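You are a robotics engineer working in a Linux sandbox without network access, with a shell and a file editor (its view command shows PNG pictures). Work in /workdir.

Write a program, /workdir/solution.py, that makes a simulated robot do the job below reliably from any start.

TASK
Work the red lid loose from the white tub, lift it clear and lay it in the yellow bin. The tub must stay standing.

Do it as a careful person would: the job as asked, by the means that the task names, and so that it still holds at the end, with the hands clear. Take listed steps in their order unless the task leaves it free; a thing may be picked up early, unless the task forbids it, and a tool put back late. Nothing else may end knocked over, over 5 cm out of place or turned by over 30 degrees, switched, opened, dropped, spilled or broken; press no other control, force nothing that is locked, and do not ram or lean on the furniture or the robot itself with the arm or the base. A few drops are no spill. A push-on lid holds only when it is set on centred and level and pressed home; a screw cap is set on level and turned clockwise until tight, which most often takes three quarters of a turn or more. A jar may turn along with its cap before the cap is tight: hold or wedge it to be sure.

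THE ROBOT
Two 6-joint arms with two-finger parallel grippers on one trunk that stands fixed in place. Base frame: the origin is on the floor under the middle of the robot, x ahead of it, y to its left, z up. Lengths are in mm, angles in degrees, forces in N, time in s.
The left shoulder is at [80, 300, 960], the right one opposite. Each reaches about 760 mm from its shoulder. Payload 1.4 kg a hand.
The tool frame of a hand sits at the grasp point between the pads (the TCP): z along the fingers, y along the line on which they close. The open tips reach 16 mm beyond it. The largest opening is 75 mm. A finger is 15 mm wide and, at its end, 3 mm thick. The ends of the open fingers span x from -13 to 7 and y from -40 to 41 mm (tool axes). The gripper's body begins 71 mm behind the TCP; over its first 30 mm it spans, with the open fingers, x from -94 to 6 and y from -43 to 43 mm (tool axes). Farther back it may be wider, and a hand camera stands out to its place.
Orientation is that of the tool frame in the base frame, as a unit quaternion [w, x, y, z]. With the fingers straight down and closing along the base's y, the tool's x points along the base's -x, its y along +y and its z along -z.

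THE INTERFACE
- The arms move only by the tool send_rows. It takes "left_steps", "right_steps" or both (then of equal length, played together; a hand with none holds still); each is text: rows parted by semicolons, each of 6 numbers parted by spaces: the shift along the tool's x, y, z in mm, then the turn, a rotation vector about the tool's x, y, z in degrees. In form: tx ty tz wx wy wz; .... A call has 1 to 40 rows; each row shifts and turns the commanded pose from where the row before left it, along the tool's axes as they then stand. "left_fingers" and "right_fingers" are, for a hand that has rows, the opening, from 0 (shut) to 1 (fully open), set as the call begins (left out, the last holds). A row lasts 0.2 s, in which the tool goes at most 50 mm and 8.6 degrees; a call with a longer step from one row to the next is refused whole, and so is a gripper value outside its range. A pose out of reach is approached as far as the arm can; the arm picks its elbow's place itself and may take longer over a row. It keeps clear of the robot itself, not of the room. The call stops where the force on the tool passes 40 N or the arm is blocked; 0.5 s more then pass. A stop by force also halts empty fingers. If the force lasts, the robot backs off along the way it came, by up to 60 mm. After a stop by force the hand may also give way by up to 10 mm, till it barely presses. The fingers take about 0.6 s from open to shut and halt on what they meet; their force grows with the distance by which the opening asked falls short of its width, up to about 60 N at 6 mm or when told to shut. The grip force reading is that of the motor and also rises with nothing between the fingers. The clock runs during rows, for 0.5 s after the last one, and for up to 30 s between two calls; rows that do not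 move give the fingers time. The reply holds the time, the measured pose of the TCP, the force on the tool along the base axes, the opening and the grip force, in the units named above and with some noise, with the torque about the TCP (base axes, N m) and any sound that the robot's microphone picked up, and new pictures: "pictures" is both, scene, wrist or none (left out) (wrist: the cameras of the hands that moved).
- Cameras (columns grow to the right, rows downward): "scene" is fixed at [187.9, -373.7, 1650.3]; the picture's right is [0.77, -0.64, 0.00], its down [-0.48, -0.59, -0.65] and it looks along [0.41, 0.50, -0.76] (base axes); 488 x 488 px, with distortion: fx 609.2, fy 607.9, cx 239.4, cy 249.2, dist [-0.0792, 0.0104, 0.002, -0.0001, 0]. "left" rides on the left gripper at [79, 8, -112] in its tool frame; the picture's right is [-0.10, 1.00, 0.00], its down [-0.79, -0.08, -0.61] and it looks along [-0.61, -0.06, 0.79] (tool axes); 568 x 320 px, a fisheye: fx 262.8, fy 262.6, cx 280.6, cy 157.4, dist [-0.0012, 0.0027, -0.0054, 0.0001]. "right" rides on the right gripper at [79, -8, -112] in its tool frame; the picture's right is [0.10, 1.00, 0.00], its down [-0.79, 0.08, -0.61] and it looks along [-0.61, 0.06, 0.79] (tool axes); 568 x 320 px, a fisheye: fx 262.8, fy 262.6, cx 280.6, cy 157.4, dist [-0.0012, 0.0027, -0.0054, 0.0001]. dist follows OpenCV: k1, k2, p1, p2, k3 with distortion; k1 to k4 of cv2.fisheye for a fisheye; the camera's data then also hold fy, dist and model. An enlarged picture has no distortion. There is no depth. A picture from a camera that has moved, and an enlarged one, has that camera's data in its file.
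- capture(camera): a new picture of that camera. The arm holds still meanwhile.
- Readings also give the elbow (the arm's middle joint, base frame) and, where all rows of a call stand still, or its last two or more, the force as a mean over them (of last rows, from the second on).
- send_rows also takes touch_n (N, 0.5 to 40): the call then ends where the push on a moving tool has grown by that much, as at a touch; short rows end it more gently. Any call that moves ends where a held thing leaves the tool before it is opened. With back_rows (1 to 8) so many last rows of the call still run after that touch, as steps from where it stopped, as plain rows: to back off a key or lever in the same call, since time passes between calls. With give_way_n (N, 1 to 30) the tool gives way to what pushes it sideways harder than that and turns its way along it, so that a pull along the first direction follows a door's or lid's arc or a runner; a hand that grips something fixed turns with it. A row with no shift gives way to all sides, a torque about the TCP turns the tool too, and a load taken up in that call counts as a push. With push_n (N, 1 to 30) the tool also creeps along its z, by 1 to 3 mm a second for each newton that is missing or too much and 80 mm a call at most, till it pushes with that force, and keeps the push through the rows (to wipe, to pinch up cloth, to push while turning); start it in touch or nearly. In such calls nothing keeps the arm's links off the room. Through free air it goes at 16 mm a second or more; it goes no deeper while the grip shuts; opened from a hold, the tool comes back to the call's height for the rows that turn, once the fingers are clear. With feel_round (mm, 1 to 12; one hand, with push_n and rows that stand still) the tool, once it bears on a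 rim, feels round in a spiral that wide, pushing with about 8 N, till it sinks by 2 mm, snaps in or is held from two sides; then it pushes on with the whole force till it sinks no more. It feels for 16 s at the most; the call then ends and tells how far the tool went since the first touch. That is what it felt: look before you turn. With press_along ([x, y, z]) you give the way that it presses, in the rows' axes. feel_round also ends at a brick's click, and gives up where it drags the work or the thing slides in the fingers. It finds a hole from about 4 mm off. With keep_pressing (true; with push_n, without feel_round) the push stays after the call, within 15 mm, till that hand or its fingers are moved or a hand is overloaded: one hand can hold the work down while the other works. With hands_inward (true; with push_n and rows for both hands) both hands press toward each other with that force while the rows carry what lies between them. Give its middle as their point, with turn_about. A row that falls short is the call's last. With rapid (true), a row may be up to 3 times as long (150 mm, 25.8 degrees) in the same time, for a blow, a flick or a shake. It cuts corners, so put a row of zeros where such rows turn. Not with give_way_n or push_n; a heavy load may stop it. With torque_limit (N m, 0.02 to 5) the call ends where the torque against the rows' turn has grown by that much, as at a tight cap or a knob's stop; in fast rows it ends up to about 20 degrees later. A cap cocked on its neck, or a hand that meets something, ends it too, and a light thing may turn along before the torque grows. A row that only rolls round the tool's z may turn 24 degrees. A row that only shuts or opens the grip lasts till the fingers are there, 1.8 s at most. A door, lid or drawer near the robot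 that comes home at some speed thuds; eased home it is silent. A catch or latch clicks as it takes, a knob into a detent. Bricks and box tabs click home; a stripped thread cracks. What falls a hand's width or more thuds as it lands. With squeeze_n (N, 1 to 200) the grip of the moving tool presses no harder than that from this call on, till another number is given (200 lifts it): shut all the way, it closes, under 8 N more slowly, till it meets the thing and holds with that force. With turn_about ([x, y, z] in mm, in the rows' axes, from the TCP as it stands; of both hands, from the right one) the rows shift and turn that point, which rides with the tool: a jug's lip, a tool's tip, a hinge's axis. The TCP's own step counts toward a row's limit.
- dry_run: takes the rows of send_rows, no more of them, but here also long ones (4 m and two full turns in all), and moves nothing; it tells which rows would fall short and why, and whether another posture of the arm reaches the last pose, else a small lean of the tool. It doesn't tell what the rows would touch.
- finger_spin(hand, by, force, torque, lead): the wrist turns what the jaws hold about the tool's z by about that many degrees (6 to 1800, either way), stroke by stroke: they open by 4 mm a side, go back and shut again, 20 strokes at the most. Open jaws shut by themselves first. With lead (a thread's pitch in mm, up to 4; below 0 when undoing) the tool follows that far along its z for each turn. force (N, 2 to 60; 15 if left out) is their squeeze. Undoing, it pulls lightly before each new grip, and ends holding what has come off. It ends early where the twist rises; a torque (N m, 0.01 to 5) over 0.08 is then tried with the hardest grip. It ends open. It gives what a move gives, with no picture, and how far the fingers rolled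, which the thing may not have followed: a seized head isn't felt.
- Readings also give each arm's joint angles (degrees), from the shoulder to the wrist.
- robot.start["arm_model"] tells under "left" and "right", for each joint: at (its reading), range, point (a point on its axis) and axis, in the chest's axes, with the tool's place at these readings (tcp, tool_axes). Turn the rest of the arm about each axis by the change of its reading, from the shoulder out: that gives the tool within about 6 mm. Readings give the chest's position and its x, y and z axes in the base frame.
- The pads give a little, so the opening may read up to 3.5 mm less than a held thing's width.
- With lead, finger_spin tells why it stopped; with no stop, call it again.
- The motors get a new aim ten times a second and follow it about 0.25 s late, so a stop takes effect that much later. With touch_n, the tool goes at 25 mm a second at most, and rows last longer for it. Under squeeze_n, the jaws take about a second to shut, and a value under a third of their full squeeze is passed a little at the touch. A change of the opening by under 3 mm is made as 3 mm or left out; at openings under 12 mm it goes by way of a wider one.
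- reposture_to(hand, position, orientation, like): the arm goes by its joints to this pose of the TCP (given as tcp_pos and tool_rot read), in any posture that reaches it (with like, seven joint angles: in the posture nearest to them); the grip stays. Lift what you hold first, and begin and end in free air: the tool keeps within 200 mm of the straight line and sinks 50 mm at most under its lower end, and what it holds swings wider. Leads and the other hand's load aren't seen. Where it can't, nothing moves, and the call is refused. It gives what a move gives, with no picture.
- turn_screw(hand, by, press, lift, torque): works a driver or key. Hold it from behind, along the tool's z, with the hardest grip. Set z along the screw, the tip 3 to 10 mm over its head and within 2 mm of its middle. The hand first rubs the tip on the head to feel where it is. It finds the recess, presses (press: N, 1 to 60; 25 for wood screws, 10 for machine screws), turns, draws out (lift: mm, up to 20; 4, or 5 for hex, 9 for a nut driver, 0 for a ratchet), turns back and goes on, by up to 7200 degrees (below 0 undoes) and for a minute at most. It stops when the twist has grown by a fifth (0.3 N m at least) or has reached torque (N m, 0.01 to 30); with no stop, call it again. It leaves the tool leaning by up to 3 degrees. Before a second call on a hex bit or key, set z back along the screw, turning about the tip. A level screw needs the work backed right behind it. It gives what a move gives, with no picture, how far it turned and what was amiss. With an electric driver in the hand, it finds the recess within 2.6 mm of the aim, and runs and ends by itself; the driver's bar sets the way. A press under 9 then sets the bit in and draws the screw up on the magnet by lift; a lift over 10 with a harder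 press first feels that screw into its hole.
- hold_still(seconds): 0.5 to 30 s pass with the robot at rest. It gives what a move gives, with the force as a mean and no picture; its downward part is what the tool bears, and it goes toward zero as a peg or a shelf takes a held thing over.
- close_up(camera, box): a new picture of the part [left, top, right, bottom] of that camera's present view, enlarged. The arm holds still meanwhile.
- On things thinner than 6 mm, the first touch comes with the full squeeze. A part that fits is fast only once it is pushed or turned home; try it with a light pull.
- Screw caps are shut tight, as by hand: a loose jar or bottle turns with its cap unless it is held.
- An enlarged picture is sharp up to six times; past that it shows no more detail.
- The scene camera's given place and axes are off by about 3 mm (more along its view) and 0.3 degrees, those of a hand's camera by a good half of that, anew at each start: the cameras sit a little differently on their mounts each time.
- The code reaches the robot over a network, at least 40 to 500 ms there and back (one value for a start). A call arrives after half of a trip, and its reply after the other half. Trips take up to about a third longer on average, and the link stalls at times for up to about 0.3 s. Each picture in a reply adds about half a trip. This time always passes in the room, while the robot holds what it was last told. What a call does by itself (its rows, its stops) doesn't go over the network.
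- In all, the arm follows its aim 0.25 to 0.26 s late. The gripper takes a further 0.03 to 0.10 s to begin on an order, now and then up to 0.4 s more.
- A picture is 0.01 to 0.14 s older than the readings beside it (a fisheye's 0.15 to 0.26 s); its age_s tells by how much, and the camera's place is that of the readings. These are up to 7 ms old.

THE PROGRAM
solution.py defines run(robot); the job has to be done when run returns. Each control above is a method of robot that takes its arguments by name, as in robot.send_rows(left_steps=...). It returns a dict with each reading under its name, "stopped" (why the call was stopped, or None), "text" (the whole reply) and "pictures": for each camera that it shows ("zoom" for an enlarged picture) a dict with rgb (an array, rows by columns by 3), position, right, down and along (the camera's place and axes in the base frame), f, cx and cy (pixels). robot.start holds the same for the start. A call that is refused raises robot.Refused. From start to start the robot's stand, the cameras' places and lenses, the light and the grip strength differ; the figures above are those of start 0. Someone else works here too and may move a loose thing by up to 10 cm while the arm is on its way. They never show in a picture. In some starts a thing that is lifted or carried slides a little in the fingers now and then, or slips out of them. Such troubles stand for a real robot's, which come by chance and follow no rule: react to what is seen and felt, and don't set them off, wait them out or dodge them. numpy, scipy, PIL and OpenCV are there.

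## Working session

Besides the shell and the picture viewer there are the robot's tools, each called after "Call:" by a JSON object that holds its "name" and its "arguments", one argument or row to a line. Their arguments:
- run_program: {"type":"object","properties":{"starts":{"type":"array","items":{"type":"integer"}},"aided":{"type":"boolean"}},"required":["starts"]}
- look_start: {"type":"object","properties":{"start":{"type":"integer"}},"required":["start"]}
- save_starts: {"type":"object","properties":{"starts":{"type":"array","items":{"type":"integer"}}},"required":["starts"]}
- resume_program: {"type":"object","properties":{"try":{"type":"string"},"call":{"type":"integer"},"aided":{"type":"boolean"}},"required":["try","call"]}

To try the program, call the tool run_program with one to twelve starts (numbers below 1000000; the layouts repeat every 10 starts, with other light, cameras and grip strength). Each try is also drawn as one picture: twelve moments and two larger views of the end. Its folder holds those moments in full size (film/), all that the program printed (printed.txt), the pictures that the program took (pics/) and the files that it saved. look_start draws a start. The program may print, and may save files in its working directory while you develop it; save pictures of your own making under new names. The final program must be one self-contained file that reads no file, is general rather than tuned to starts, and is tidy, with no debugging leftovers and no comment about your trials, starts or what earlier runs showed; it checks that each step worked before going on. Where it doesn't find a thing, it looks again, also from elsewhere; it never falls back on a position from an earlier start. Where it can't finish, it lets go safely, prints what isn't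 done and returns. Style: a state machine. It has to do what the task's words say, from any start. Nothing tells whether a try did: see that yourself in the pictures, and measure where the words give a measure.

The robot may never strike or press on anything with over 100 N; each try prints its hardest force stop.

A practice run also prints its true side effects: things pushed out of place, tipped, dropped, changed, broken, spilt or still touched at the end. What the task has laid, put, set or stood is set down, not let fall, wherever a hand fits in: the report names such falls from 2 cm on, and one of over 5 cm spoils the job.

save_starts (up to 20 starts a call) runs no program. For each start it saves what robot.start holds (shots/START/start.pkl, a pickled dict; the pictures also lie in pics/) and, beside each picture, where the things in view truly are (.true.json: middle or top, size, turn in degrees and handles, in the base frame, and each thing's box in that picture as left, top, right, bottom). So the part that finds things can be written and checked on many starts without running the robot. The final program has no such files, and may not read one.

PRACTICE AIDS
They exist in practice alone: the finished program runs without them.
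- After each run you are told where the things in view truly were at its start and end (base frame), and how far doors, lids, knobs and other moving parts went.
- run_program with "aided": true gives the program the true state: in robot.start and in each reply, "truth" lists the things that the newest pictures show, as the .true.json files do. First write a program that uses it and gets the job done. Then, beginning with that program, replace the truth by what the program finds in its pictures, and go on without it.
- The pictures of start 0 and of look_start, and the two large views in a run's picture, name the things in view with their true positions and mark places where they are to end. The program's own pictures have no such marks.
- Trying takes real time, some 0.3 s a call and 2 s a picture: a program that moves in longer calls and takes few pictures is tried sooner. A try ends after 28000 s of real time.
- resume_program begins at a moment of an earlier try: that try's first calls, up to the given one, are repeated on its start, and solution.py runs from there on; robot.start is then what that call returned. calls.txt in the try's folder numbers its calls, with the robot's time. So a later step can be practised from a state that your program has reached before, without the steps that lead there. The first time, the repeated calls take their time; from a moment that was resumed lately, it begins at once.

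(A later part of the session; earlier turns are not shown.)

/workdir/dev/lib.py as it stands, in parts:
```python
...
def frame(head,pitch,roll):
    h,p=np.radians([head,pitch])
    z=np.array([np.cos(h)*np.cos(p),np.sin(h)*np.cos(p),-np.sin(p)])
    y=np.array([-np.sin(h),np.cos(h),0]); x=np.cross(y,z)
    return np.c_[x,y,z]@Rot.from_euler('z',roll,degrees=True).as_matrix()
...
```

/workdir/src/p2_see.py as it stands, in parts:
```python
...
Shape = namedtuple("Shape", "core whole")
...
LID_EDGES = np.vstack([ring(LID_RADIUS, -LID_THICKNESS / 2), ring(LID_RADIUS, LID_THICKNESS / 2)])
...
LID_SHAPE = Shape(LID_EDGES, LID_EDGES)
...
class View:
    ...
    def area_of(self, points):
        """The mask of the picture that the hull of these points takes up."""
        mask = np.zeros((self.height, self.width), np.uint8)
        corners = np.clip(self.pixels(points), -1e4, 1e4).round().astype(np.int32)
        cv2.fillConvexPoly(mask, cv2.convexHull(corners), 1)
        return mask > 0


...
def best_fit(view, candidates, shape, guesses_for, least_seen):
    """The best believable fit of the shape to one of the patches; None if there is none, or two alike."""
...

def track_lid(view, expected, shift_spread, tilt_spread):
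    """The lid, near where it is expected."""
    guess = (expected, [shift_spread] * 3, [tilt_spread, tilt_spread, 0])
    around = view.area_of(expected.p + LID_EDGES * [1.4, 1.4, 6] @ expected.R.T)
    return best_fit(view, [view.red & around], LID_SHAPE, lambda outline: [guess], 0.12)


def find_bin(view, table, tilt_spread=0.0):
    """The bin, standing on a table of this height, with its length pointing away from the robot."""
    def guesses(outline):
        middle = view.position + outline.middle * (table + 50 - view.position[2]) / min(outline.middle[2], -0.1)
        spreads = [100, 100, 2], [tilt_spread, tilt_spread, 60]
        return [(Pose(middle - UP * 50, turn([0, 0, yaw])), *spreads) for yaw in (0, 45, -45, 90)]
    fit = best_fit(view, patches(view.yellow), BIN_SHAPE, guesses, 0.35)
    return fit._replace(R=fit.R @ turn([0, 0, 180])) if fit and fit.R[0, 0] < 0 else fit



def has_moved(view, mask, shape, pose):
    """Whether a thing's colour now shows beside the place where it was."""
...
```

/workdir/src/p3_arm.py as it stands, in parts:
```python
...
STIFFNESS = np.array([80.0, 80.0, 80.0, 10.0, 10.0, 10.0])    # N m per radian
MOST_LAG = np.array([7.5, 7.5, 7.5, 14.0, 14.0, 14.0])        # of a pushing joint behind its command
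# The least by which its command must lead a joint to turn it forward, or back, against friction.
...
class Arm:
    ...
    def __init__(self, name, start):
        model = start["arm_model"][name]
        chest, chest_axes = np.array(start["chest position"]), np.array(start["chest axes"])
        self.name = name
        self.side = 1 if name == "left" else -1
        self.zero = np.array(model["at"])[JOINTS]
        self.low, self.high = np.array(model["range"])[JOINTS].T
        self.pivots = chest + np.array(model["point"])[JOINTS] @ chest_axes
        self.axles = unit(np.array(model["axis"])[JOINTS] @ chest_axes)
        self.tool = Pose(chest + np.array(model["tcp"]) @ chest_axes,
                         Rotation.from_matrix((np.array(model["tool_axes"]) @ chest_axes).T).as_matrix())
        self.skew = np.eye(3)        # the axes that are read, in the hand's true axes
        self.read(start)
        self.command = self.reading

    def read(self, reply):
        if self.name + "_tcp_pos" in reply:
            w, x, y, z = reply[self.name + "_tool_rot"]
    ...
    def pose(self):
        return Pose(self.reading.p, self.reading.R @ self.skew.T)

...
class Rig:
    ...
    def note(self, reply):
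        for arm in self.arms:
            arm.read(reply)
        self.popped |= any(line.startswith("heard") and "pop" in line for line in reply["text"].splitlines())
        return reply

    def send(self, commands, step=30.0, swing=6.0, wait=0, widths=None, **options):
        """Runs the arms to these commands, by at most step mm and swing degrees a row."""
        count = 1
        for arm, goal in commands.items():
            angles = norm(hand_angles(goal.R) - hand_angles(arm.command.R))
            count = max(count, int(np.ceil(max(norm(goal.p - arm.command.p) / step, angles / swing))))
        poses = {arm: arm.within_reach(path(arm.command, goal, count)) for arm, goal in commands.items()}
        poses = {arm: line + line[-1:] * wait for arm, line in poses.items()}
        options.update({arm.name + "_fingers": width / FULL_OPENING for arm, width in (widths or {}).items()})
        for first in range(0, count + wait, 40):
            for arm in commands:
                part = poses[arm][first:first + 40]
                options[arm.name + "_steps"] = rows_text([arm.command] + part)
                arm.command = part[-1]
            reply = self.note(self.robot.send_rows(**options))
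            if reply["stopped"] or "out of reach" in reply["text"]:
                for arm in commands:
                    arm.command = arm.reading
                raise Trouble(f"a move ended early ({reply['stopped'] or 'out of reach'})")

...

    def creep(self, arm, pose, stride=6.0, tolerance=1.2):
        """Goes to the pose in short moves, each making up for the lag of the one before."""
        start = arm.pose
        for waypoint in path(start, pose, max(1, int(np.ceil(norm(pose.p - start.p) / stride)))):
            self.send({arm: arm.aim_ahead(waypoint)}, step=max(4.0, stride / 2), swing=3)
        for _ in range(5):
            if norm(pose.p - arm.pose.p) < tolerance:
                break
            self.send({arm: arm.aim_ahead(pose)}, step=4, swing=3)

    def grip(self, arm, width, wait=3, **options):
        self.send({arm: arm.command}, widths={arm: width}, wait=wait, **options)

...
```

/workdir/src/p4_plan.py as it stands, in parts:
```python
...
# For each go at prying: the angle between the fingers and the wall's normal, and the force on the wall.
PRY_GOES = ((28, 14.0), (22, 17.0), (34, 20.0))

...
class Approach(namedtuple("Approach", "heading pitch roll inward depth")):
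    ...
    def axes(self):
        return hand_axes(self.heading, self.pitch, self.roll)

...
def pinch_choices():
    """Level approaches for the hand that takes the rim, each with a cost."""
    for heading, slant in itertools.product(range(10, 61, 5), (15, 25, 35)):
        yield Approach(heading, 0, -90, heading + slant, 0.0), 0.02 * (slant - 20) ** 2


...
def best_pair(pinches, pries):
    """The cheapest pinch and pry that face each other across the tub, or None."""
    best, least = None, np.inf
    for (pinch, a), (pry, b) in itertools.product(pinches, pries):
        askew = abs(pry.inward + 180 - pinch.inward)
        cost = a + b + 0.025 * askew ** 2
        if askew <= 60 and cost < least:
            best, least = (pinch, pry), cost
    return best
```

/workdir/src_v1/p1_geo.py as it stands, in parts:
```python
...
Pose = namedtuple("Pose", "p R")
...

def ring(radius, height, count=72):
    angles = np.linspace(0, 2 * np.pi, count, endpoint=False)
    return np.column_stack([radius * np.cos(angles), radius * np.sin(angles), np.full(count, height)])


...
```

```bash
cd /workdir; cat dev/tail.py; cat dev/x3_base.py; cat dev/x4.py; cat dev/t5.py; cat dev/tv.py; ls runs | tail -20; ls runs/028_start4 runs/028_start4/film; cat runs/028_start4/calls.txt | cut -c1-200 | head -70
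```

```text
# ======== DEV ONLY ========
import pickle,inspect,json
np.set_printoptions(precision=1,suppress=True,linewidth=200)
QUIET=()
class Spy:
    def __init__(s,r):
        s.r=r; s.start=dict(r.start); s.Refused=r.Refused; s.n=0; s.truth={}; s.last={}
        if 'arm_model' not in s.start:
            z=pickle.load(open('/workdir/shots/0/start.pkl','rb'))
            for k in('arm_model','chest position','chest axes'): s.start.setdefault(k,z[k])
        s.tr(r.start)
    def tr(s,rep):
        tr=rep.get('truth')
        if not tr: return
        for t in (tr['things'] if isinstance(tr,dict) else tr): s.truth[t['name']]=t
        o=''
        for k in('stock tub','stock tub lid','dispatch bin'):
            t=s.truth.get(k)
            if t:
                x=f" {k[-3:]} {np.array(t['centre'],int)} t{t.get('tilt')} y{t.get('yaw'):.0f}"
                if x!=s.last.get(k): o+=x
                s.last[k]=x
        if o: print('      T',o)
    def __getattr__(s,name):
        def call(**kw):
            rep=getattr(s.r,name)(**kw); s.n+=1
            who=[f.function for f in inspect.stack()[1:6] if f.function not in('send','call','run','_run','<module>')][:2]
            if name=='send_rows':
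                for a in JOB.rig.arms:
                    if a.name+'_steps' in kw:
                        q0=a.joints; p0=a.reading; a.read(rep); J=a.forward(a.joints)[1]
                        tw=lambda A,B: np.degrees(np.linalg.solve(J,np.r_[(A.p-B.p)/1000,np.radians(turn_vector(A.R@B.R.T))]))
                        open('joints.jsonl','a').write(json.dumps(dict(n=s.n,arm=a.name,who=who,q=a.joints.tolist(),dq=(a.joints-q0).tolist(),lag=tw(a.command,a.reading).tolist(),e=(a.reading.p-a.command.p).tolist()))+'\n')
                for a in JOB.rig.arms:
                    h=a.name
                    if h+'_steps' in kw and who[0] not in QUIET:
                        a.read(rep)
                        print(f"[{s.n}] {rep['t']:.0f}s {'<'.join(who)} {h[0]} p{a.pose.p} a{hand_angles(a.pose.R)} e{a.reading.p-a.command.p} F{np.array(rep[h+'_force'])} w{a.width} g{rep[h+'_gripper_force']:.0f}")
            else: print(f"[{s.n}] {name} {kw} {'<'.join(who)}")
            if rep.get('stopped'): print('     STOP',rep['stopped'])
            for l in rep['text'].split('\n'):
                if l.startswith('heard') or 'reach' in l or 'left the' in l or 'slip' in l: print('     |',l[:300])
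            if who[0] not in QUIET: s.tr(rep)
            return rep
        return call
def _wrap(name):
    f=globals()[name]
    def g(*a,**k):
        r=f(*a,**k)
        print('        ',name,'None' if r is None else f"{r.p} rot{turn_vector(r.R)} cost {r.cost:.1f} mis {r.misfit:.2f} seen {r.seen:.2f}")
        return r
    globals()[name]=g
for _n in('find_lid','track_lid','find_bin'): _wrap(_n)
_plan=Job.plan
def _p(s):
    r=_plan(s); print('   PLAN',np.array(s.pinch),np.array(s.pry),'skew',turn_vector(s.right.skew),turn_vector(s.left.skew),'off',list(s.offsets.values())); return r
Job.plan=_p
_init=Job.__init__
def _i(s,r):
    global JOB
    JOB=s; _init(s,r)
Job.__init__=_i
_run=run
def run(robot):
    _run(Spy(robot))
QUIET=('creep','move','hand_view','attempt','brace','grip','fric','sight_lid')
def mk(heading,slant,lean,depth,pitch=0):
    lead=np.sin(np.radians(lean))+np.sin(np.radians(pitch))*np.cos(np.radians(slant))
    return Approach(heading,pitch,-90-np.degrees(np.arcsin(lead/np.sin(np.radians(slant)))),heading-slant,depth)
def begin(robot,start,pry):
    z=pickle.load(open(f'/workdir/shots/{start}/start.pkl','rb'))
    r=Spy(robot)
    for k in('arm_model','chest position','chest axes'): r.start[k]=z[k]
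    job=Job(r); rig=job.rig; left=job.left
    lid=job.sight_lid(left); lid=job.sight_lid(left)
    lo=pry.lookout(lid)
    rig.creep(left,path(lo,pry.at(lid,22),2)[0],stride=30,tolerance=5)
    lid=job.follow_lid(left,lid,6)
    rig.creep(left,pry.at(lid,22),stride=25,tolerance=3)
    lid=job.follow_lid(left,lid,3)
    return r,job,lid
def fric(job,pry,lid,N=10,w=12,downs=(0,3,5,7,9,11,13),pinch=80):
    rig=job.rig; left,right=job.left,job.right
    rig.grip(left,w,wait=1)
    rig.creep(left,pry.at(lid,8),stride=20,tolerance=2)
    rig.creep(left,pry.at(lid,1),tolerance=2)
    rests={arm:(arm.joints,arm.reading) for arm in rig.arms}
    across=bearing(pry.inward+180)
    zs=[]
    for d in downs:
        rig.brace(rests,{left:-across*N-UP*d,right:(across*N-UP*.15*N)})
        zs.append(left.pose.p[2]-rests[left][1].p[2])
        if zs[-1]<zs[0]-8: break
    print('RESULT',np.array(pry),'N',N,'w',w,'dz',np.array(zs),'dxy',(left.pose.p-rests[left][1].p)[:2],(right.pose.p-rests[right][1].p)[:2])
    rig.send({left:pry.at(lid,8)._replace(R=rests[left][1].R),right:rests[right][1]},step=8,swing=3)
def tub(job): return np.array(job.rig.robot.truth['stock tub lid']['centre'],float)*[1,1,0]
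def fric(job,pry,lid,N=14,w=7,downs=(0,3,5,7,9,11,13,15),zoom=False):
    rig=job.rig; left,right=job.left,job.right
    if not hasattr(job,'t0'): job.t0=tub(job); job.r0=right.reading
    rig.grip(left,w,wait=1)
    rig.creep(left,pry.at(lid+tub(job)-job.t0,8),stride=20,tolerance=2)
    rig.creep(left,pry.at(lid+tub(job)-job.t0,1),tolerance=2)
    rests={arm:(arm.joints,arm.reading) for arm in rig.arms}
    across=bearing(pry.inward+180)
    zs=[]
    for d in downs:
        rig.brace(rests,{left:-across*N-UP*d,right:(across*N-UP*.15*N)})
        zs.append(left.pose.p[2]-rests[left][1].p[2])
        if not d:
            P=left.pose; v=lid+tub(job)-job.t0-(P.p+P.R@[6,0,16]); v[2]=0; n=P.R.T@unit(v)
            geo='inw %.0f slant %.0f lean %.0f dist %.1f'%(np.degrees(np.arctan2(v[1],v[0])),np.degrees(np.arctan2(n[0],n[2])),np.degrees(np.arcsin(n[1])),norm(v))
            if zoom: rig.robot.close_up(camera='left',box=[235,85,330,160])
        if zs[-1]<zs[0]-7: break
    print('RESULT',np.array(pry)[:4],geo,'dz',np.array(zs))
    rig.send({left:pry.at(lid+tub(job)-job.t0,8)._replace(R=rests[left][1].R),right:job.r0},step=8,swing=3)
def attempt(job,pry,lid,N,pinch_in=80,widths=(8,13,18,23,28,33),zoom=False):
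    rig=job.rig; left,right=job.left,job.right
    if not hasattr(job,'t0'): job.t0=tub(job); job.r0=right.reading
    rig.grip(left,0,wait=1)
    rig.creep(left,pry.at(lid+tub(job)-job.t0,8),stride=20,tolerance=2)
    rig.creep(left,pry.at(lid+tub(job)-job.t0,0),tolerance=2)
    rests={arm:(arm.joints,arm.reading) for arm in rig.arms}
    across=bearing((pinch_in+pry.inward+180)/2); rig.popped=False
    for f in (5,N): rig.brace(rests,{left:f*(.12*UP-across),right:f*(across-.15*UP)})
    if zoom: rig.robot.close_up(camera='left',box=[235,85,330,160])
    zs=[]
    for w in widths:
        rig.grip(left,w,wait=1); zs.append(left.pose.p[2]-rests[left][1].p[2])
        if rig.popped: break
    print('RESULT',np.array(pry),'N',N,'popped',rig.popped,'w',left.width,'dz',np.array(zs),tub(job)[:2])
    if not rig.popped: rig.send({left:pry.at(lid+tub(job)-job.t0,8)._replace(R=rests[left][1].R),right:job.r0},step=8,swing=3)
    return rig.popped
def run(robot):
    z=pickle.load(open('/workdir/shots/4/start.pkl','rb'))
    r=Spy(robot)
    for k in('arm_model','chest position','chest axes'): r.start[k]=z[k]
    job=Job(r); rig=job.rig; a=job.right
    print(robot.dry_run(right_steps='0 0 0 0 0 0')['text'])
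    P=a.pose
    rig.send({a:Pose(P.p+UP*70,P.R)},step=35)
    for i in range(12):
        try: rig.send({a:Pose(P.p+UP*(70+3*i),P.R)})
        except Trouble as e: print(e)
    r.capture(camera='right')
    q=robot.start['right_tool_rot']
    rep=r.reposture_to(hand='right',position=list(P.p+UP*120),orientation=list(q),like=list(robot.start['right_joint angles']))
    print(rep['text']); print(P.p+UP*120)
    print(' '*3000)
exec(open('/workdir/dev/tv.py').read())
for T,Bo in [((540,100),None),((570,100),None),((600,100),None),((650,100),None),((600,200),(640,-170)),((650,150),None),((650,50),None),((670,40),None),((700,100),(640,-170)),((750,100),(690,-170)),((720,-20),(690,-220)),((600,60),(640,-170)),((600,30),(640,-170)),((600,0),(640,-170)),((650,-20),(690,-220)),((650,250),(690,-120)),((600,100),(560,-120)),((600,100),(640,-70))]:
    lid=np.array([*T,897.5]); B=Pose(np.array([*(Bo or (T[0]+40,T[1]-270)),800.]),np.eye(3)); t0=time.time()
    a=workable(Rr,pinch_choices(),lid,B); b=workable(L,pry_choices(),lid,B); P=best_pair(a,b)
    print(T,Bo,len(a),len(b),None if P is None else (np.array(P[0])[[0,3]],np.array(P[1])[:4],'gap %.0f'%min(clearance(Rr,P[0].at(lid,g),B) for g in (20,-5)),'elb %.0f %.0f'%tuple(postures(A,[p.lookout(lid),p.at(lid,0)])[1,2] for A,p in zip((Rr,L),P))),'%.1fs'%(time.time()-t0))
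import sys,json,pickle,glob,time
exec(''.join(open(f).read() for f in sorted(glob.glob('/workdir/src/p[1-4]*.py'))))
np.set_printoptions(precision=1,suppress=True,linewidth=200)
def load(f):
    d=json.load(open(f[:-4]+'.json')); d['rgb']=cv2.imread(f)[...,::-1].copy(); return d
def shot(s,cam='scene'):
    p=pickle.load(open(f'/workdir/shots/{s}/start.pkl','rb'))['pictures'][cam]
    t={x['name']:x for x in json.load(open(f'/workdir/shots/{s}/pics/000_{cam}.true.json'))['things']}
    return p,t
def draw(v,pts,im=None,col=(0,255,0)):
    if im is None: im=np.ascontiguousarray(v.rgb[...,::-1].clip(0,255).astype(np.uint8))
    for u in v.pixels(pts):
        if abs(u).max()<5000: cv2.circle(im,(int(round(u[0])),int(round(u[1]))),0,col,1)
    return im
S0=pickle.load(open('/workdir/shots/0/start.pkl','rb'))
L,Rr=Arm('left',S0),Arm('right',S0)
021_start5
021_start6
021_start7
021_start8
021_start9
022_start2
022_start5
022_start8
023_start2
023_start3
024_start3
025_start3
026_start3
027_start3
028_start2
028_start3
028_start4
028_start6
028_start7
029_start4
runs/028_start4:
calls.txt
film
film.png
joints.jsonl
pics
printed.txt
solution.py

runs/028_start4/film:
00_0s.png
01_8s.png
02_8s.png
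03_19s.png
04_24s.png
05_36s.png
06_41s.png
07_53s.png
08_58s.png
09_70s.png
10_77s.png
11_82s.png
1 2.2 s send_rows
2 2.3 s capture
3 6.3 s send_rows
4 8.3 s send_rows
5 8.4 s capture
6 8.5 s capture
7 8.7 s capture
8 10.0 s send_rows
9 10.1 s capture
10 11.2 s send_rows
11 12.2 s send_rows
12 12.2 s capture
13 13.5 s send_rows
14 14.5 s send_rows
15 15.6 s send_rows
16 16.6 s send_rows
17 16.7 s capture
18 18.9 s send_rows
19 19.0 s capture
20 19.1 s capture
21 19.3 s capture
22 20.6 s send_rows
23 21.8 s send_rows
24 21.9 s capture
25 22.9 s send_rows
26 23.9 s send_rows
27 24.0 s capture
28 25.3 s send_rows
29 26.2 s send_rows
30 27.3 s send_rows
31 28.2 s send_rows
32 30.2 s send_rows
33 33.3 s send_rows
34 34.4 s send_rows
35 35.6 s send_rows
36 36.8 s send_rows
37 40.9 s send_rows
38 42.1 s send_rows
39 44.3 s send_rows
40 45.3 s send_rows
41 46.5 s send_rows
42 47.5 s send_rows
43 47.6 s capture
44 48.7 s send_rows
45 52.7 s send_rows
46 52.8 s capture
47 53.9 s send_rows
48 55.1 s send_rows
49 56.1 s send_rows
50 56.2 s capture
51 57.2 s send_rows
52 58.2 s send_rows
53 59.2 s send_rows
54 60.4 s send_rows
55 62.0 s send_rows
56 63.2 s send_rows
57 64.2 s send_rows
58 65.0 s send_rows
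59 66.5 s send_rows
60 67.5 s send_rows
61 69.0 s send_rows
62 70.4 s send_rows
63 72.0 s send_rows
64 73.4 s send_rows
65 74.4 s send_rows
66 75.4 s send_rows
67 77.0 s send_rows
68 78.9 s send_rows
69 79.0 s capture
70 79.2 s capture
```

View /workdir/runs/028_start4/film.png

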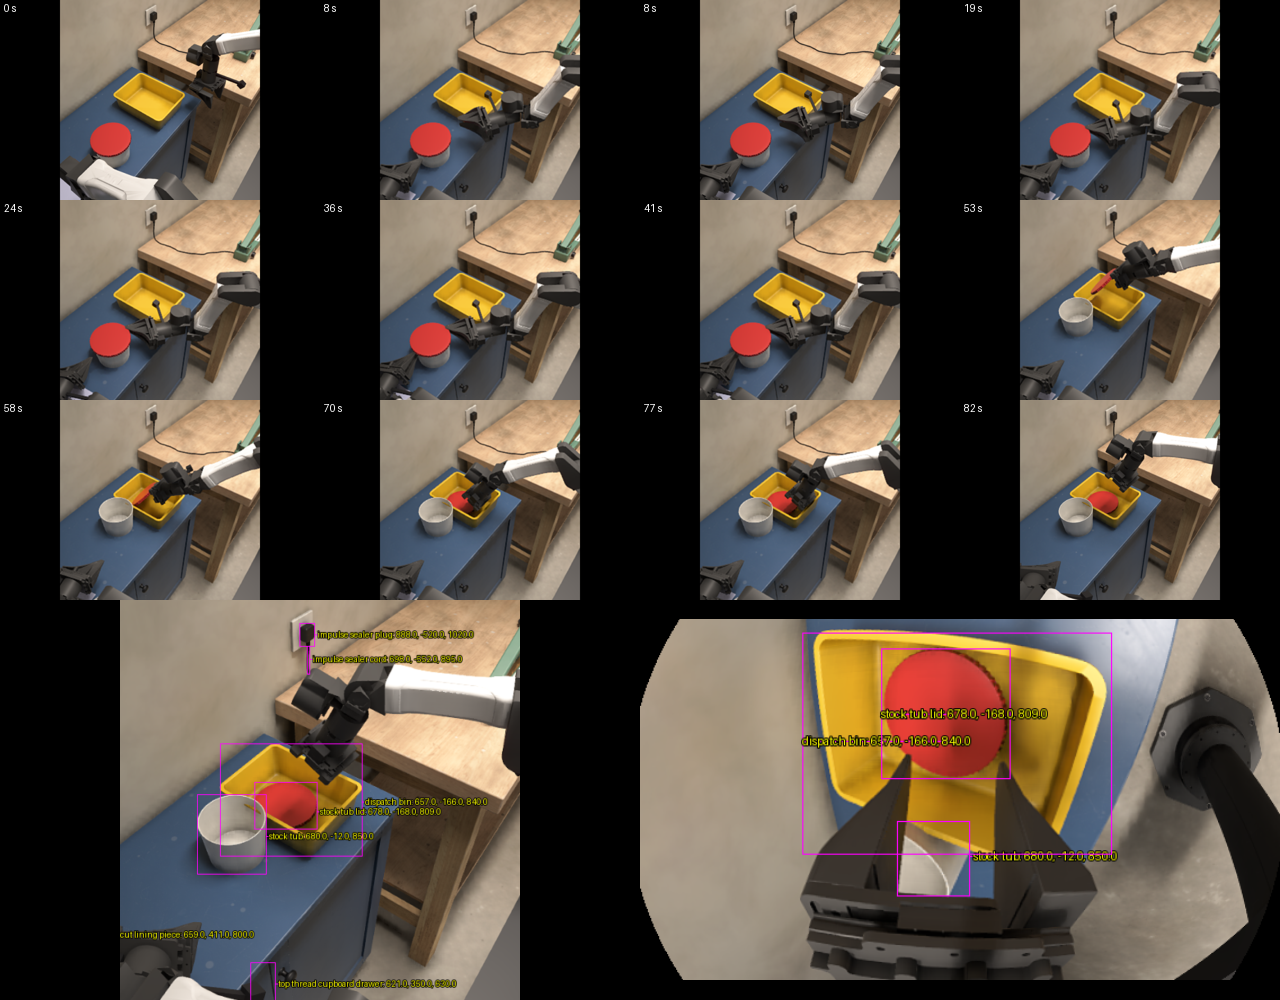

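```bash
cd /workdir; cat runs/028_start4/printed.txt | cut -c1-170 | head -120
```

```text
      T  tub [600 100 850] t0 y90 lid [600 100 898] t0 y90 bin [ 640 -170  840] t0 y90
[1] 2s move<park l p[ 330.5  181.3 1036. ] a[-29.3  60.7   0. ] e[ 0.5  1.3 -4. ] F[ 3.5 -0.7  1.9] w74.9 g0
[1] 2s move<park r p[ 331.5 -181.1 1036.4] a[29.1 60.7 -0.3] e[ 1.5 -1.1 -3.6] F[ 0.5 -0.8 -1.4] w74.9 g0
[2] capture {'camera': 'scene'} scene_view<survey
         find_lid [602.6  97.1 903.3] rot[0.3 0.4 0. ] cost 2.1 mis 0.18 seen 0.99
         find_bin [ 642.5 -170.8  805. ] rot[ 0.   0.  -0.1] cost 1.6 mis 0.00 seen 0.77
   PLAN [ 50.   0. -90.  75.   0.] [ -70.    0. -111.  -98.   17.] skew [0. 0. 0.] [0. 0. 0.] off []
[3] 6s move<stage l p[508.1 223.8 994.2] a[-49.4  28.5 -81. ] e[-3.9 -1.1 -1.1] F[-3.8 -2.5 -1. ] w0.0 g40
[3] 6s move<stage r p[509.5 -31.9 996.8] a[ 34.5  28.  -80.7] e[ 0.  -2.7  1.5] F[-4.5 -3.8 -0.7] w31.7 g0
[4] 8s move<stage l p[541.7 206.4 946.8] a[-69.6   4.2 -89.7] e[-0.3  1.5  1.5] F[-4.2  0.   2.2] w0.0 g40
[4] 8s move<stage r p[538.1 -10.2 944.8] a[ 50.    4.5 -89.6] e[-1.4 -1.  -0.5] F[-3.9 -1.7  4. ] w31.7 g0
[5] capture {'camera': 'scene'} scene_view<stage
[6] capture {'camera': 'left'} hand_view<sight_lid
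         find_lid [601.6  95.8 896.1] rot[-0.2  2.5  0. ] cost 4.6 mis 0.23 seen 0.99
[7] capture {'camera': 'right'} hand_view<sight_lid
         find_lid [594.8 101.5 923.6] rot[ 1.  -4.8  0. ] cost 6.0 mis 0.22 seen 0.98
   PLAN [ 50.   0. -90.  75.   0.] [ -70.    0. -111.  -98.   17.] skew [ 3.9  0.2 -3. ] [-0.7  0.2 -2.4] off [array([ 1.1, -1.1, -4.9]), array([-9.8,  3.9, 13.7])]
[8] 10s move<stage l p[542.1 205.5 944. ] a[-69.7   4.  -89.6] e[-1.1  1.8  3.6] F[-4.7 -0.6  1.4] w0.0 g40
[8] 10s move<stage r p[530.8  -6.  961.9] a[ 50.1   3.7 -89.9] e[ 1.2 -0.7  3. ] F[ 2.2  1.9 -0.4] w31.7 g0
[9] capture {'camera': 'right'} hand_view<sight_lid
         find_lid [589.6 101.7 917.2] rot[0.2 0.  0. ] cost 5.1 mis 0.23 seen 0.94
[10] 11s creep<take_rim r p[546.2  -0.3 941.3] a[ 49.9   1.5 -90.2] e[-2.  -0.   1.9] F[-2.8 -2.3  3.7] w31.7 g0
[11] 12s creep<take_rim r p[561.6   6.3 919.6] a[ 50.1  -0.4 -90.2] e[-1.2  0.3  2.7] F[-4.9 -1.3  4.9] w31.7 g0
[12] capture {'camera': 'right'} hand_view<follow_lid
         track_lid [589.4 100.2 917.5] rot[ 0.2 -0.2  0. ] cost 3.5 mis 0.18 seen 1.01
[13] 14s creep<take_rim r p[563.4  11.  918.9] a[ 50.3  -0.5 -90.2] e[-0.2 -2.4  5.2] F[-2.5 -2.5  2.4] w31.7 g0
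[14] 14s creep<take_rim r p[564.2  17.9 919.3] a[ 50.   -0.5 -90. ] e[-0.4 -1.8  6.8] F[-2.  -1.6  2.1] w31.7 g0
[15] 16s creep<take_rim r p[566.2  22.9 915.2] a[ 49.6   0.4 -90. ] e[-0.  -1.7  4. ] F[-3.2 -1.6 -1.3] w31.7 g0
[16] 17s creep<take_rim r p[566.8  28.5 918.2] a[ 49.9   0.  -90.2] e[-0.5 -1.4  5.7] F[-3.8 -2.6  1.3] w31.7 g0
[17] capture {'camera': 'right'} hand_view<follow_lid
         track_lid [587.  102.7 917.8] rot[-0. -0.  0.] cost 4.4 mis 0.21 seen 1.01
[18] 19s grip<take_rim r p[566.9  28.4 917.7] a[ 49.9  -0.1 -89.8] e[-0.4 -1.5  5.2] F[-2.6 -1.7  3.1] w9.8 g60
      T  tub [600 101 850] t0 y90 lid [600 101 898] t0 y90
[19] capture {'camera': 'right'} hand_view<take_rim
         track_lid [587.2 103.7 917.9] rot[  0.5   0.  -40.1] cost 10.0 mis 0.28 seen 1.03
[20] capture {'camera': 'left'} hand_view<sight_lid
         find_lid [600.3  99.5 899.3] rot[-0.5  0.8  0. ] cost 9.8 mis 0.29 seen 0.99
[21] capture {'camera': 'left'} hand_view<foot_colours
[22] 21s creep<pry_loose l p[560.3 204.8 927.4] a[-69.8   3.1 -94.1] e[0.  1.3 2.6] F[-2.1  0.   1.7] w0.0 g40
[23] 22s creep<pry_loose l p[577.2 204.7 911.1] a[ -69.9    1.7 -100.3] e[0.1 1.4 2.4] F[-5.5 -0.1  3.8] w0.0 g40
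[24] capture {'camera': 'left'} hand_view<follow_lid
         track_lid [599.2  99.3 899.3] rot[-0.4  0.1  0. ] cost 9.0 mis 0.29 seen 0.86
[25] 23s creep<pry_loose l p[595.  202.8 896.5] a[ -70.     0.9 -105. ] e[-0.5  1.4  3.1] F[-6.7 -1.   3.3] w0.0 g40
[26] 24s creep<pry_loose l p[610.8 200.4 881.6] a[ -70.1   -0.1 -110.8] e[-1.3  1.   3.4] F[-7.  -1.8  4.7] w0.0 g40
[27] capture {'camera': 'left'} hand_view<follow_lid
         track_lid [600.8 102.8 899.4] rot[ 0.2 -0.5  0. ] cost 5.3 mis 0.21 seen 0.63
[28] 25s creep<pry_loose l p[609.2 196.1 880.9] a[ -70.3   -0.1 -111.4] e[-2.1  1.4 -7.5] F[-4.8 -0.5  1.6] w0.0 g40
[29] 26s creep<pry_loose l p[610.9 191.3 881.1] a[ -70.    -0.1 -110.9] e[-1.   1.4 -5.9] F[ 5.1  1.2 -3.1] w0.0 g40
[30] 27s creep<pry_loose l p[609.9 187.1 879. ] a[ -70.1    0.2 -111.4] e[-0.8  1.5 -7.5] F[ 8.1  1.6 -5.1] w0.0 g40
[31] 28s creep<pry_loose l p[608.8 182.4 881.2] a[ -69.9    0.1 -111. ] e[-1.5  1.4 -7.2] F[-2.4  0.   1. ] w0.0 g40
[32] 30s brace<pry_loose l p[607.7 179.6 881.7] a[ -70.3    0.  -110.6] e[ 8.7 17.  -1. ] F[ 2.7  4.6 -0.7] w0.0 g39
[32] 30s brace<pry_loose r p[565.8  31.2 918.1] a[ 50.4  -0.1 -89.8] e[ 13.7 -20.4   7.5] F[-0.9 -4.2  0.6] w9.8 g60
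      T  tub [600 102 850] t0 y90 lid [600 102 898] t0 y90
[33] 33s brace<pry_loose l p[605.6 176.3 882.2] a[ -70.9   -0.1 -110.6] e[26.  47.4 -3.1] F[ 2.6 11.4 -1.9] w0.0 g40
[33] 33s brace<pry_loose r p[563.7  34.8 918.2] a[ 51.1  -0.2 -89.8] e[ 42.2 -55.3  20.5] F[ -0.4 -11.7   0.6] w9.8 g60
[34] 34s grip<pry_loose l p[606.6 176.4 884.8] a[ -71.    -0.1 -110. ] e[27.  47.5 -0.5] F[ 5.  12.2 -2.2] w7.9 g0
      T  tub [599 102 851] t0 y90 lid [599 102 898] t0 y90
[35] 36s grip<pry_loose l p[605.7 176.2 885.5] a[ -71.4   -0.2 -110.1] e[26.1 47.3  0.2] F[ 1.4 12.9  0.2] w12.7 g0
     | heard: pop
      T  tub [599 101 851] t0 y91 lid [599 102 900] t1 y91
[36] 37s grip<pry_loose l p[605.5 176.6 886.6] a[ -71.5   -0.3 -109.5] e[25.9 47.7  1.3] F[ 3.8 13.6 -0.7] w17.3 g0
      T  tub [598 101 851] t1 y91 lid [599 102 902] t2 y91
[37] 41s pry_loose l p[607.9 181.7 884. ] a[ -70.2    0.  -110.7] e[-0.9 -0.7  2.8] F[-8.  -0.3  3.7] w17.8 g0
[37] 41s pry_loose r p[566.8  27.1 919.3] a[ 50.2   0.2 -89.8] e[-0.2 -1.5 -4.5] F[-0.9 -0.8 -1.6] w9.8 g60
      T  lid [599 100 901] t1 y91
[38] 42s move<pry_loose l p[612.5 202.9 886.4] a[ -69.7   -0.2 -110.1] e[ 0.  -1.4  6.1] F[-5.5 -0.7  2.9] w17.8 g0
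      T  tub [599 101 850] t0 y91
[39] 44s move<pry_loose l p[541.4 205.3 937.6] a[-70.2   4.1 -90.3] e[ 1.  -2.4 -3.5] F[ 4.8  0.2 -2.2] w0.0 g46
      T  lid [599 101 901] t1 y91
[40] 45s creep<lift r p[566.3  27.1 929.9] a[ 50.1   0.5 -89.7] e[ 0.3 -0.9 -7.5] F[ 2.9  1.4 -3.3] w9.8 g60
      T  lid [598 100 910] t1 y91
[41] 46s creep<lift r p[566.9  27.2 945.3] a[ 50.1   0.5 -89.7] e[ 0.8 -0.4 -7. ] F[ 3.6  1.7 -3.8] w11.3 g0
      T  lid [598 100 911] t11 y91
[42] 48s creep<lift r p[566.5  27.1 957.2] a[ 50.1   0.5 -89.7] e[ 0.7 -0.5 -6.8] F[ 3.7  2.2 -2.9] w9.6 g60
      T  lid [598 100 923] t11 y91
[43] capture {'camera': 'left'} hand_view<foot_colours
[44] 49s move<carry r p[567.4  26.6 975.3] a[ 50.    1.  -89.5] e[ 0.9 -0.5 -6.9] F[ 3.7  1.1 -2.4] w9.6 g60
      T  lid [598 100 940] t12 y91
[45] 53s move<carry r p[ 610.2 -196.9 1017.1] a[  0.4  36.  -90. ] e[-2.9  2.9  2.4] F[-4.5 -2.1 -0.1] w9.6 g60
      T  tub [680 -13 850] t0 y55 lid [ 662 -167  944] t49 y55
[46] capture {'camera': 'right'} hand_view<lay
         track_lid [ 665.2 -162.9  969. ] rot[-22.6  29.4 -85.3] cost 21.4 mis 0.41 seen 0.93
         find_bin [ 633.9 -165.7  816.2] rot[ 0.1  0.7 -1.6] cost 16.2 mis 0.26 seen 0.94
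[47] 54s creep<lay r p[ 612.2 -196.4  995.2] a[  0.1  36.1 -89.9] e[-1.1  3.1  5.4] F[4.9 1.7 1.8] w9.6 g60
      T  lid [ 665 -168  922] t49 y54
[48] 55s creep<lay r p[ 612.8 -197.7  973.5] a[ -1.   35.9 -90. ] e[-1.8  3.6  4.5] F[-6.8 -2.9  0.4] w9.6 g60
      T  lid [ 667 -172  901] t49 y53
[49] 56s creep<lay r p[ 615.7 -200.4  953.5] a[ -1.9  36.1 -90.2] e[-0.6  2.2  6.3] F[2.6 1.7 2.3] w9.6 g60
      T  lid [ 669 -173  880] t49 y53
[50] capture {'camera': 'right'} hand_view<lay
         track_lid [ 671.  -168.4  905.1] rot[-23.2  29.9 -87.6] cost 19.1 mis 0.40 seen 0.94
[51] 57s creep<lay r p[ 616.  -200.3  942.5] a[ -1.8  36.  -90.1] e[-0.4  1.   5.8] F[2.9 2.8 1.2] w9.6 g60
      T  lid [ 670 -173  869] t49 y52
[52] 58s creep<lay r p[ 615.9 -198.4  933.7] a[ -1.7  35.8 -89.9] e[0.  1.2 7.4] F[ 0.6 -0.3  2. ] w9.6 g60
      T  lid [ 670 -173  861] t49 y52
[53] 59s creep<lay r p[ 619.6 -198.4  930.6] a[ -1.4  34.4 -89.3] e[ 2.9  2.6 15.2] F[-2.8 -0.3  3.4] w9.6 g60
      T  lid [ 676 -171  860] t48 y52 bin [ 646 -169  840] t0 y90
[54] 60s creep<lay r p[ 623.7 -196.7  926.8] a[ -1.   32.7 -88.6] e[ 8.   3.4 26.2] F[-0.9 -0.7  3. ] w9.6 g60
      T  lid [ 682 -169  859] t46 y51 bin [ 654 -167  840] t0 y90
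[55] 62s creep<lay r p[ 623.4 -197.1  925.8] a[ -1.   32.8 -88.8] e[15.1  5.3 40.2] F[-0.2  0.5  4.5] w9.6 g60
      T  lid [ 682 -169  858] t45 y51 bin [ 655 -167  840] t0 y90
[56] 63s creep<lay r p[ 622.9 -196.9  924.4] a[ -1.   33.1 -88.8] e[18.5  5.5 46.9] F[-2.6 -0.3  4.3] w9.6 g60
[57] 64s creep<lay r p[ 619.  -197.6  916.2] a[ -1.3  34.8 -89.3] e[16.5  5.2 43.4] F[-1.8  0.   4. ] w9.6 g60
      T  lid [ 681 -170  854] t41 y48 bin [ 658 -166  840] t0 y90
[58] 65s creep<lay r p[ 616.9 -199.1  911.2] a[ -1.6  35.8 -89.9] e[14.6  4.5 36.4] F[-1.   0.2  4. ] w9.8 g60
      T  tub [680 -12 850] t0 y55 lid [ 680 -171  851] t38 y47 bin [ 659 -166  840] t0 y90
[59] 66s lay r p[ 614.1 -199.9  884.8] a[ -2.3  45.1 -91.6] e[-1.5  0.9  4.5] F[-4.4 -1.7  0.6] w19.9 g0
      T  lid [ 676 -171  837] t24 y44
[60] 68s lay r p[ 620.6 -199.2  888.7] a[ -1.2  47.6 -89.7] e[-2.   0.8  5. ] F[-7.2 -1.9 -0.8] w25.9 g0
      T  lid [ 682 -168  835] t22 y45
[61] 69s lay r p[ 622.6 -199.3  874.1] a[ -1.6  53.6 -90. ] e[-1.8  0.9  4.2] F[-3.7 -1.5 -0.9] w31.9 g0
      T  lid [ 680 -168  809] t0 y42
[62] 70s lay r p[ 624.6 -200.   863.2] a[ -1.3  58.9 -89.5] e[-0.9  0.4  5.3] F[-7.8 -2.8 -0.1] w37.9 g0
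[63] 72s lay r p[ 626.1 -199.7  851. ] a[ -2.5  64.9 -90.6] e[-0.8  1.   6. ] F[-6.4 -2.   0.1] w43.9 g0
[64] 73s creep<lay r p[ 622.  -197.2  848.7] a[ -1.3  64.9 -89.6] e[-2.1 -2.2 -8.4] F[ 8.4  1.6 -0.7] w43.9 g0
[65] 74s creep<lay r p[ 619.4 -199.2  851.5] a[ -1.7  64.7 -89.9] e[-1.4 -0.6 -7.6] F[ 7.7  2.4 -1.2] w43.9 g0
[66] 75s creep<lay r p[ 614.5 -198.6  849.7] a[ -1.4  64.7 -89.8] e[-0.7 -1.4 -8.3] F[ 6.4  1.8 -0.7] w43.9 g0
[67] 77s move<lay r p[ 602.  -199.8  869.9] a[ -1.8  65.5 -90.4] e[ 0.8 -1.2 -7.7] F[ 4.4  0.2 -1.8] w43.9 g0
      T  lid [ 678 -168  809] t0 y42 bin [ 657 -166  840] t0 y90
[68] 79s move<lay r p[ 593.5 -198.7  977.9] a[ -1.7  65.7 -90.2] e[ 0.8 -0.4 -7.8] F[-0.8 -0.5 -1.8] w43.9 g0
```

```bash
cd /workdir; cp -r src src_v2; python3 - <<'E'
import re
def sub(f,a,b):
    s=open(f).read(); assert s.count(a)==1,(f,a,s.count(a)); open(f,'w').write(s.replace(a,b))
sub('src/p2_see.py','''def track_lid(view, expected, shift_spread, tilt_spread):
    """The lid, near where it is expected."""
    guess = (expected, [shift_spread] * 3, [tilt_spread, tilt_spread, 0])
    around = view.area_of(expected.p + LID_EDGES * [1.4, 1.4, 6] @ expected.R.T)
    return best_fit(view, [view.red & around], LID_SHAPE, lambda outline: [guess], 0.12)
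''','''def track_lid(view, expected, shift_spread, tilt_spread, pivot=None):
    """The lid, near where it is expected; it may have tilted about the pivot, or about its middle."""
    pivot = expected.p if pivot is None else pivot
    middle = (expected.p - pivot) @ expected.R
    guess = (Pose(pivot, expected.R), [shift_spread] * 3, [tilt_spread, tilt_spread, 0])
    around = view.area_of(expected.p + LID_EDGES * [1.4, 1.4, 6 + tilt_spread] @ expected.R.T)
    fit = best_fit(view, [view.red & around], Shape(LID_EDGES + middle, LID_EDGES + middle),
                   lambda outline: [guess], 0.12)
    return fit and fit._replace(p=fit.p + fit.R @ middle)
''')
sub('src/p2_see.py','''else fit



def has_moved''','''else fit


def has_moved''')
sub('src/p3_arm.py','np.array([7.5, 7.5, 7.5, 14.0, 14.0, 14.0])','np.array([6.5, 6.5, 6.5, 11.0, 11.0, 11.0])')
sub('src/p3_arm.py','''        self.command = self.reading

    def read''','''        self.command = self.reading
        self.adrift = False          # whether a stop has left the command unknown

    def read''')
sub('src/p3_arm.py','''                for arm in commands:
                    arm.command = arm.reading
''','''                for arm in commands:
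                    arm.command, arm.adrift = arm.reading, True
''')
sub('src/p3_arm.py','''    def grip(self''','''    def regain(self, arm):
        """Makes the command known again after a stop; the hand must be in free air."""
        if arm.adrift:
            goal, joints = arm.reading, np.insert(arm.joints, 2, 0)
            self.note(self.robot.reposture_to(hand=arm.name, position=goal.p.tolist(), like=joints.tolist(),
                                              orientation=np.roll(Rotation.from_matrix(goal.R).as_quat(), 1).tolist()))
            arm.command, arm.adrift = goal, False

    def grip(self''')
sub('src/p3_arm.py','''    def creep(self, arm, pose, stride=6.0, tolerance=1.2):''','''    def creep(self, arm, pose, stride=6.0, tolerance=1.2, corrections=5):''')
sub('src/p3_arm.py','for _ in range(5):','for _ in range(corrections):')
sub('src/p4_plan.py','((28, 14.0), (22, 17.0), (34, 20.0))','((28, 10.0), (28, 13.0), (24, 16.0))')
sub('src/p4_plan.py','(15, 25, 35)):','range(15, 41, 5)):')
sub('src/p4_plan.py','0.025 * askew','0.06 * askew')
sub('src/p1_geo.py','''def ring(''','''def within(frame, pose):
    """The pose in the frame's own axes."""
    return Pose((pose.p - frame.p) @ frame.R, frame.R.T @ pose.R)


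def carried(frame, pose):
    """The reverse of within."""
    return Pose(frame.p + frame.R @ pose.p, frame.R @ pose.R)


def shifted(pose, by):
    return Pose(pose.p + by, pose.R)


def tilt_of(pose):
    return float(np.degrees(np.arccos(min(1.0, abs(pose.R[2, 2])))))


def ring(''')
E
python3 dev/t5.py; cat runs/029_start4/printed.txt | cut -c1-250 | tail -22
```

```text
(540, 100) None 48 5 (array([45., 80.]), array([ -70.,    0., -111.,  -98.]), 'gap 10', 'elb 122 95') 0.2s
(570, 100) None 53 6 (array([50., 75.]), array([ -70.,    0., -111.,  -98.]), 'gap 10', 'elb 116 85') 0.2s
(600, 100) None 53 8 (array([50., 75.]), array([ -70.,    0., -111.,  -98.]), 'gap 10', 'elb 109 73') 0.2s
(650, 100) None 53 8 (array([45., 80.]), array([ -65.,    0., -111.,  -93.]), 'gap 10', 'elb 94 59') 0.2s
(600, 200) (640, -170) 66 7 (array([60., 90.]), array([ -60.,    0., -111.,  -88.]), 'gap 31', 'elb 84 83') 0.3s
(650, 150) None 53 8 (array([45., 85.]), array([ -60.,    0., -111.,  -88.]), 'gap 10', 'elb 83 67') 0.2s
(650, 50) None 53 8 (array([45., 80.]), array([ -65.,    0., -111.,  -93.]), 'gap 10', 'elb 101 60') 0.2s
(670, 40) None 53 7 (array([45., 85.]), array([ -60.,    0., -111.,  -88.]), 'gap 10', 'elb 95 61') 0.2s
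(700, 100) (640, -170) 36 6 (array([30., 70.]), array([ -55.,    0., -111.,  -83.]), 'gap 10', 'elb 79 55') 0.2s
(750, 100) (690, -170) 36 3 (array([30., 70.]), array([ -45.,    0., -111.,  -73.]), 'gap 10', 'elb 59 49') 0.2s
(720, -20) (690, -220) 15 5 (array([15., 50.]), array([ -55.,    0., -111.,  -83.]), 'gap 8', 'elb 93 35') 0.1s
(600, 60) (640, -170) 42 9 (array([35., 70.]), array([ -75.,    0., -111., -103.]), 'gap 10', 'elb 115 63') 0.2s
(600, 30) (640, -170) 28 9 (array([20., 60.]), array([ -75.,    0., -111., -103.]), 'gap 12', 'elb 117 63') 0.1s
(600, 0) (640, -170) 14 9 (array([10., 50.]), array([ -80.,    0., -111., -108.]), 'gap 14', 'elb 118 49') 0.1s
(650, -20) (690, -220) 28 8 (array([20., 60.]), array([ -70.,    0., -111.,  -98.]), 'gap 12', 'elb 113 42') 0.1s
(650, 250) (690, -120) 48 6 (array([60., 90.]), array([ -55.,    0., -111.,  -83.]), 'gap 31', 'elb 50 65') 0.3s
(600, 100) (560, -120) 21 8 (array([20., 60.]), array([ -75.,    0., -111., -103.]), 'gap 5', 'elb 103 62') 0.1s
(600, 100) (640, -70) 18 8 (array([15., 55.]), array([ -75.,    0., -111., -103.]), 'gap 4', 'elb 100 62') 0.1s
      T  tub [599 101 850] t0 y91 lid [599 101 901] t1 y91 bin [ 640 -170  840] t0 y90
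every row is in reach
[1] 46s _run_code<_run_module_as_main r p[568.3  26.8 991.3] a[ 49.5  -4.2 -92.6] e[ 1.6 -0.5  1.9] F[ 0.  -0.4 -0.5] w0.0 g46
     STOP stopped in row 2 (right hand): the held thing left the tool; the commanded pose is now the measured one
     | stopped in row 2 (right hand): the held thing left the tool; the commanded pose is now the measured one
      T  tub [602 114 850] t0 y90 lid [594  85 902] t8 y90
Traceback (most recent call last):
  File "solution.py", line 939, in run
    rig.send({a:Pose(P.p+UP*70,P.R)},step=35)
    ~~~~~~~~^^^^^^^^^^^^^^^^^^^^^^^^^^^^^^^^^
  File "solution.py", line 425, in send
    raise Trouble(f"a move ended early ({reply['stopped'] or 'out of reach'})")
<run_path>.Trouble: a move ended early (stopped in row 2 (right hand): the held thing left the tool; the commanded pose is now the measured one)
```

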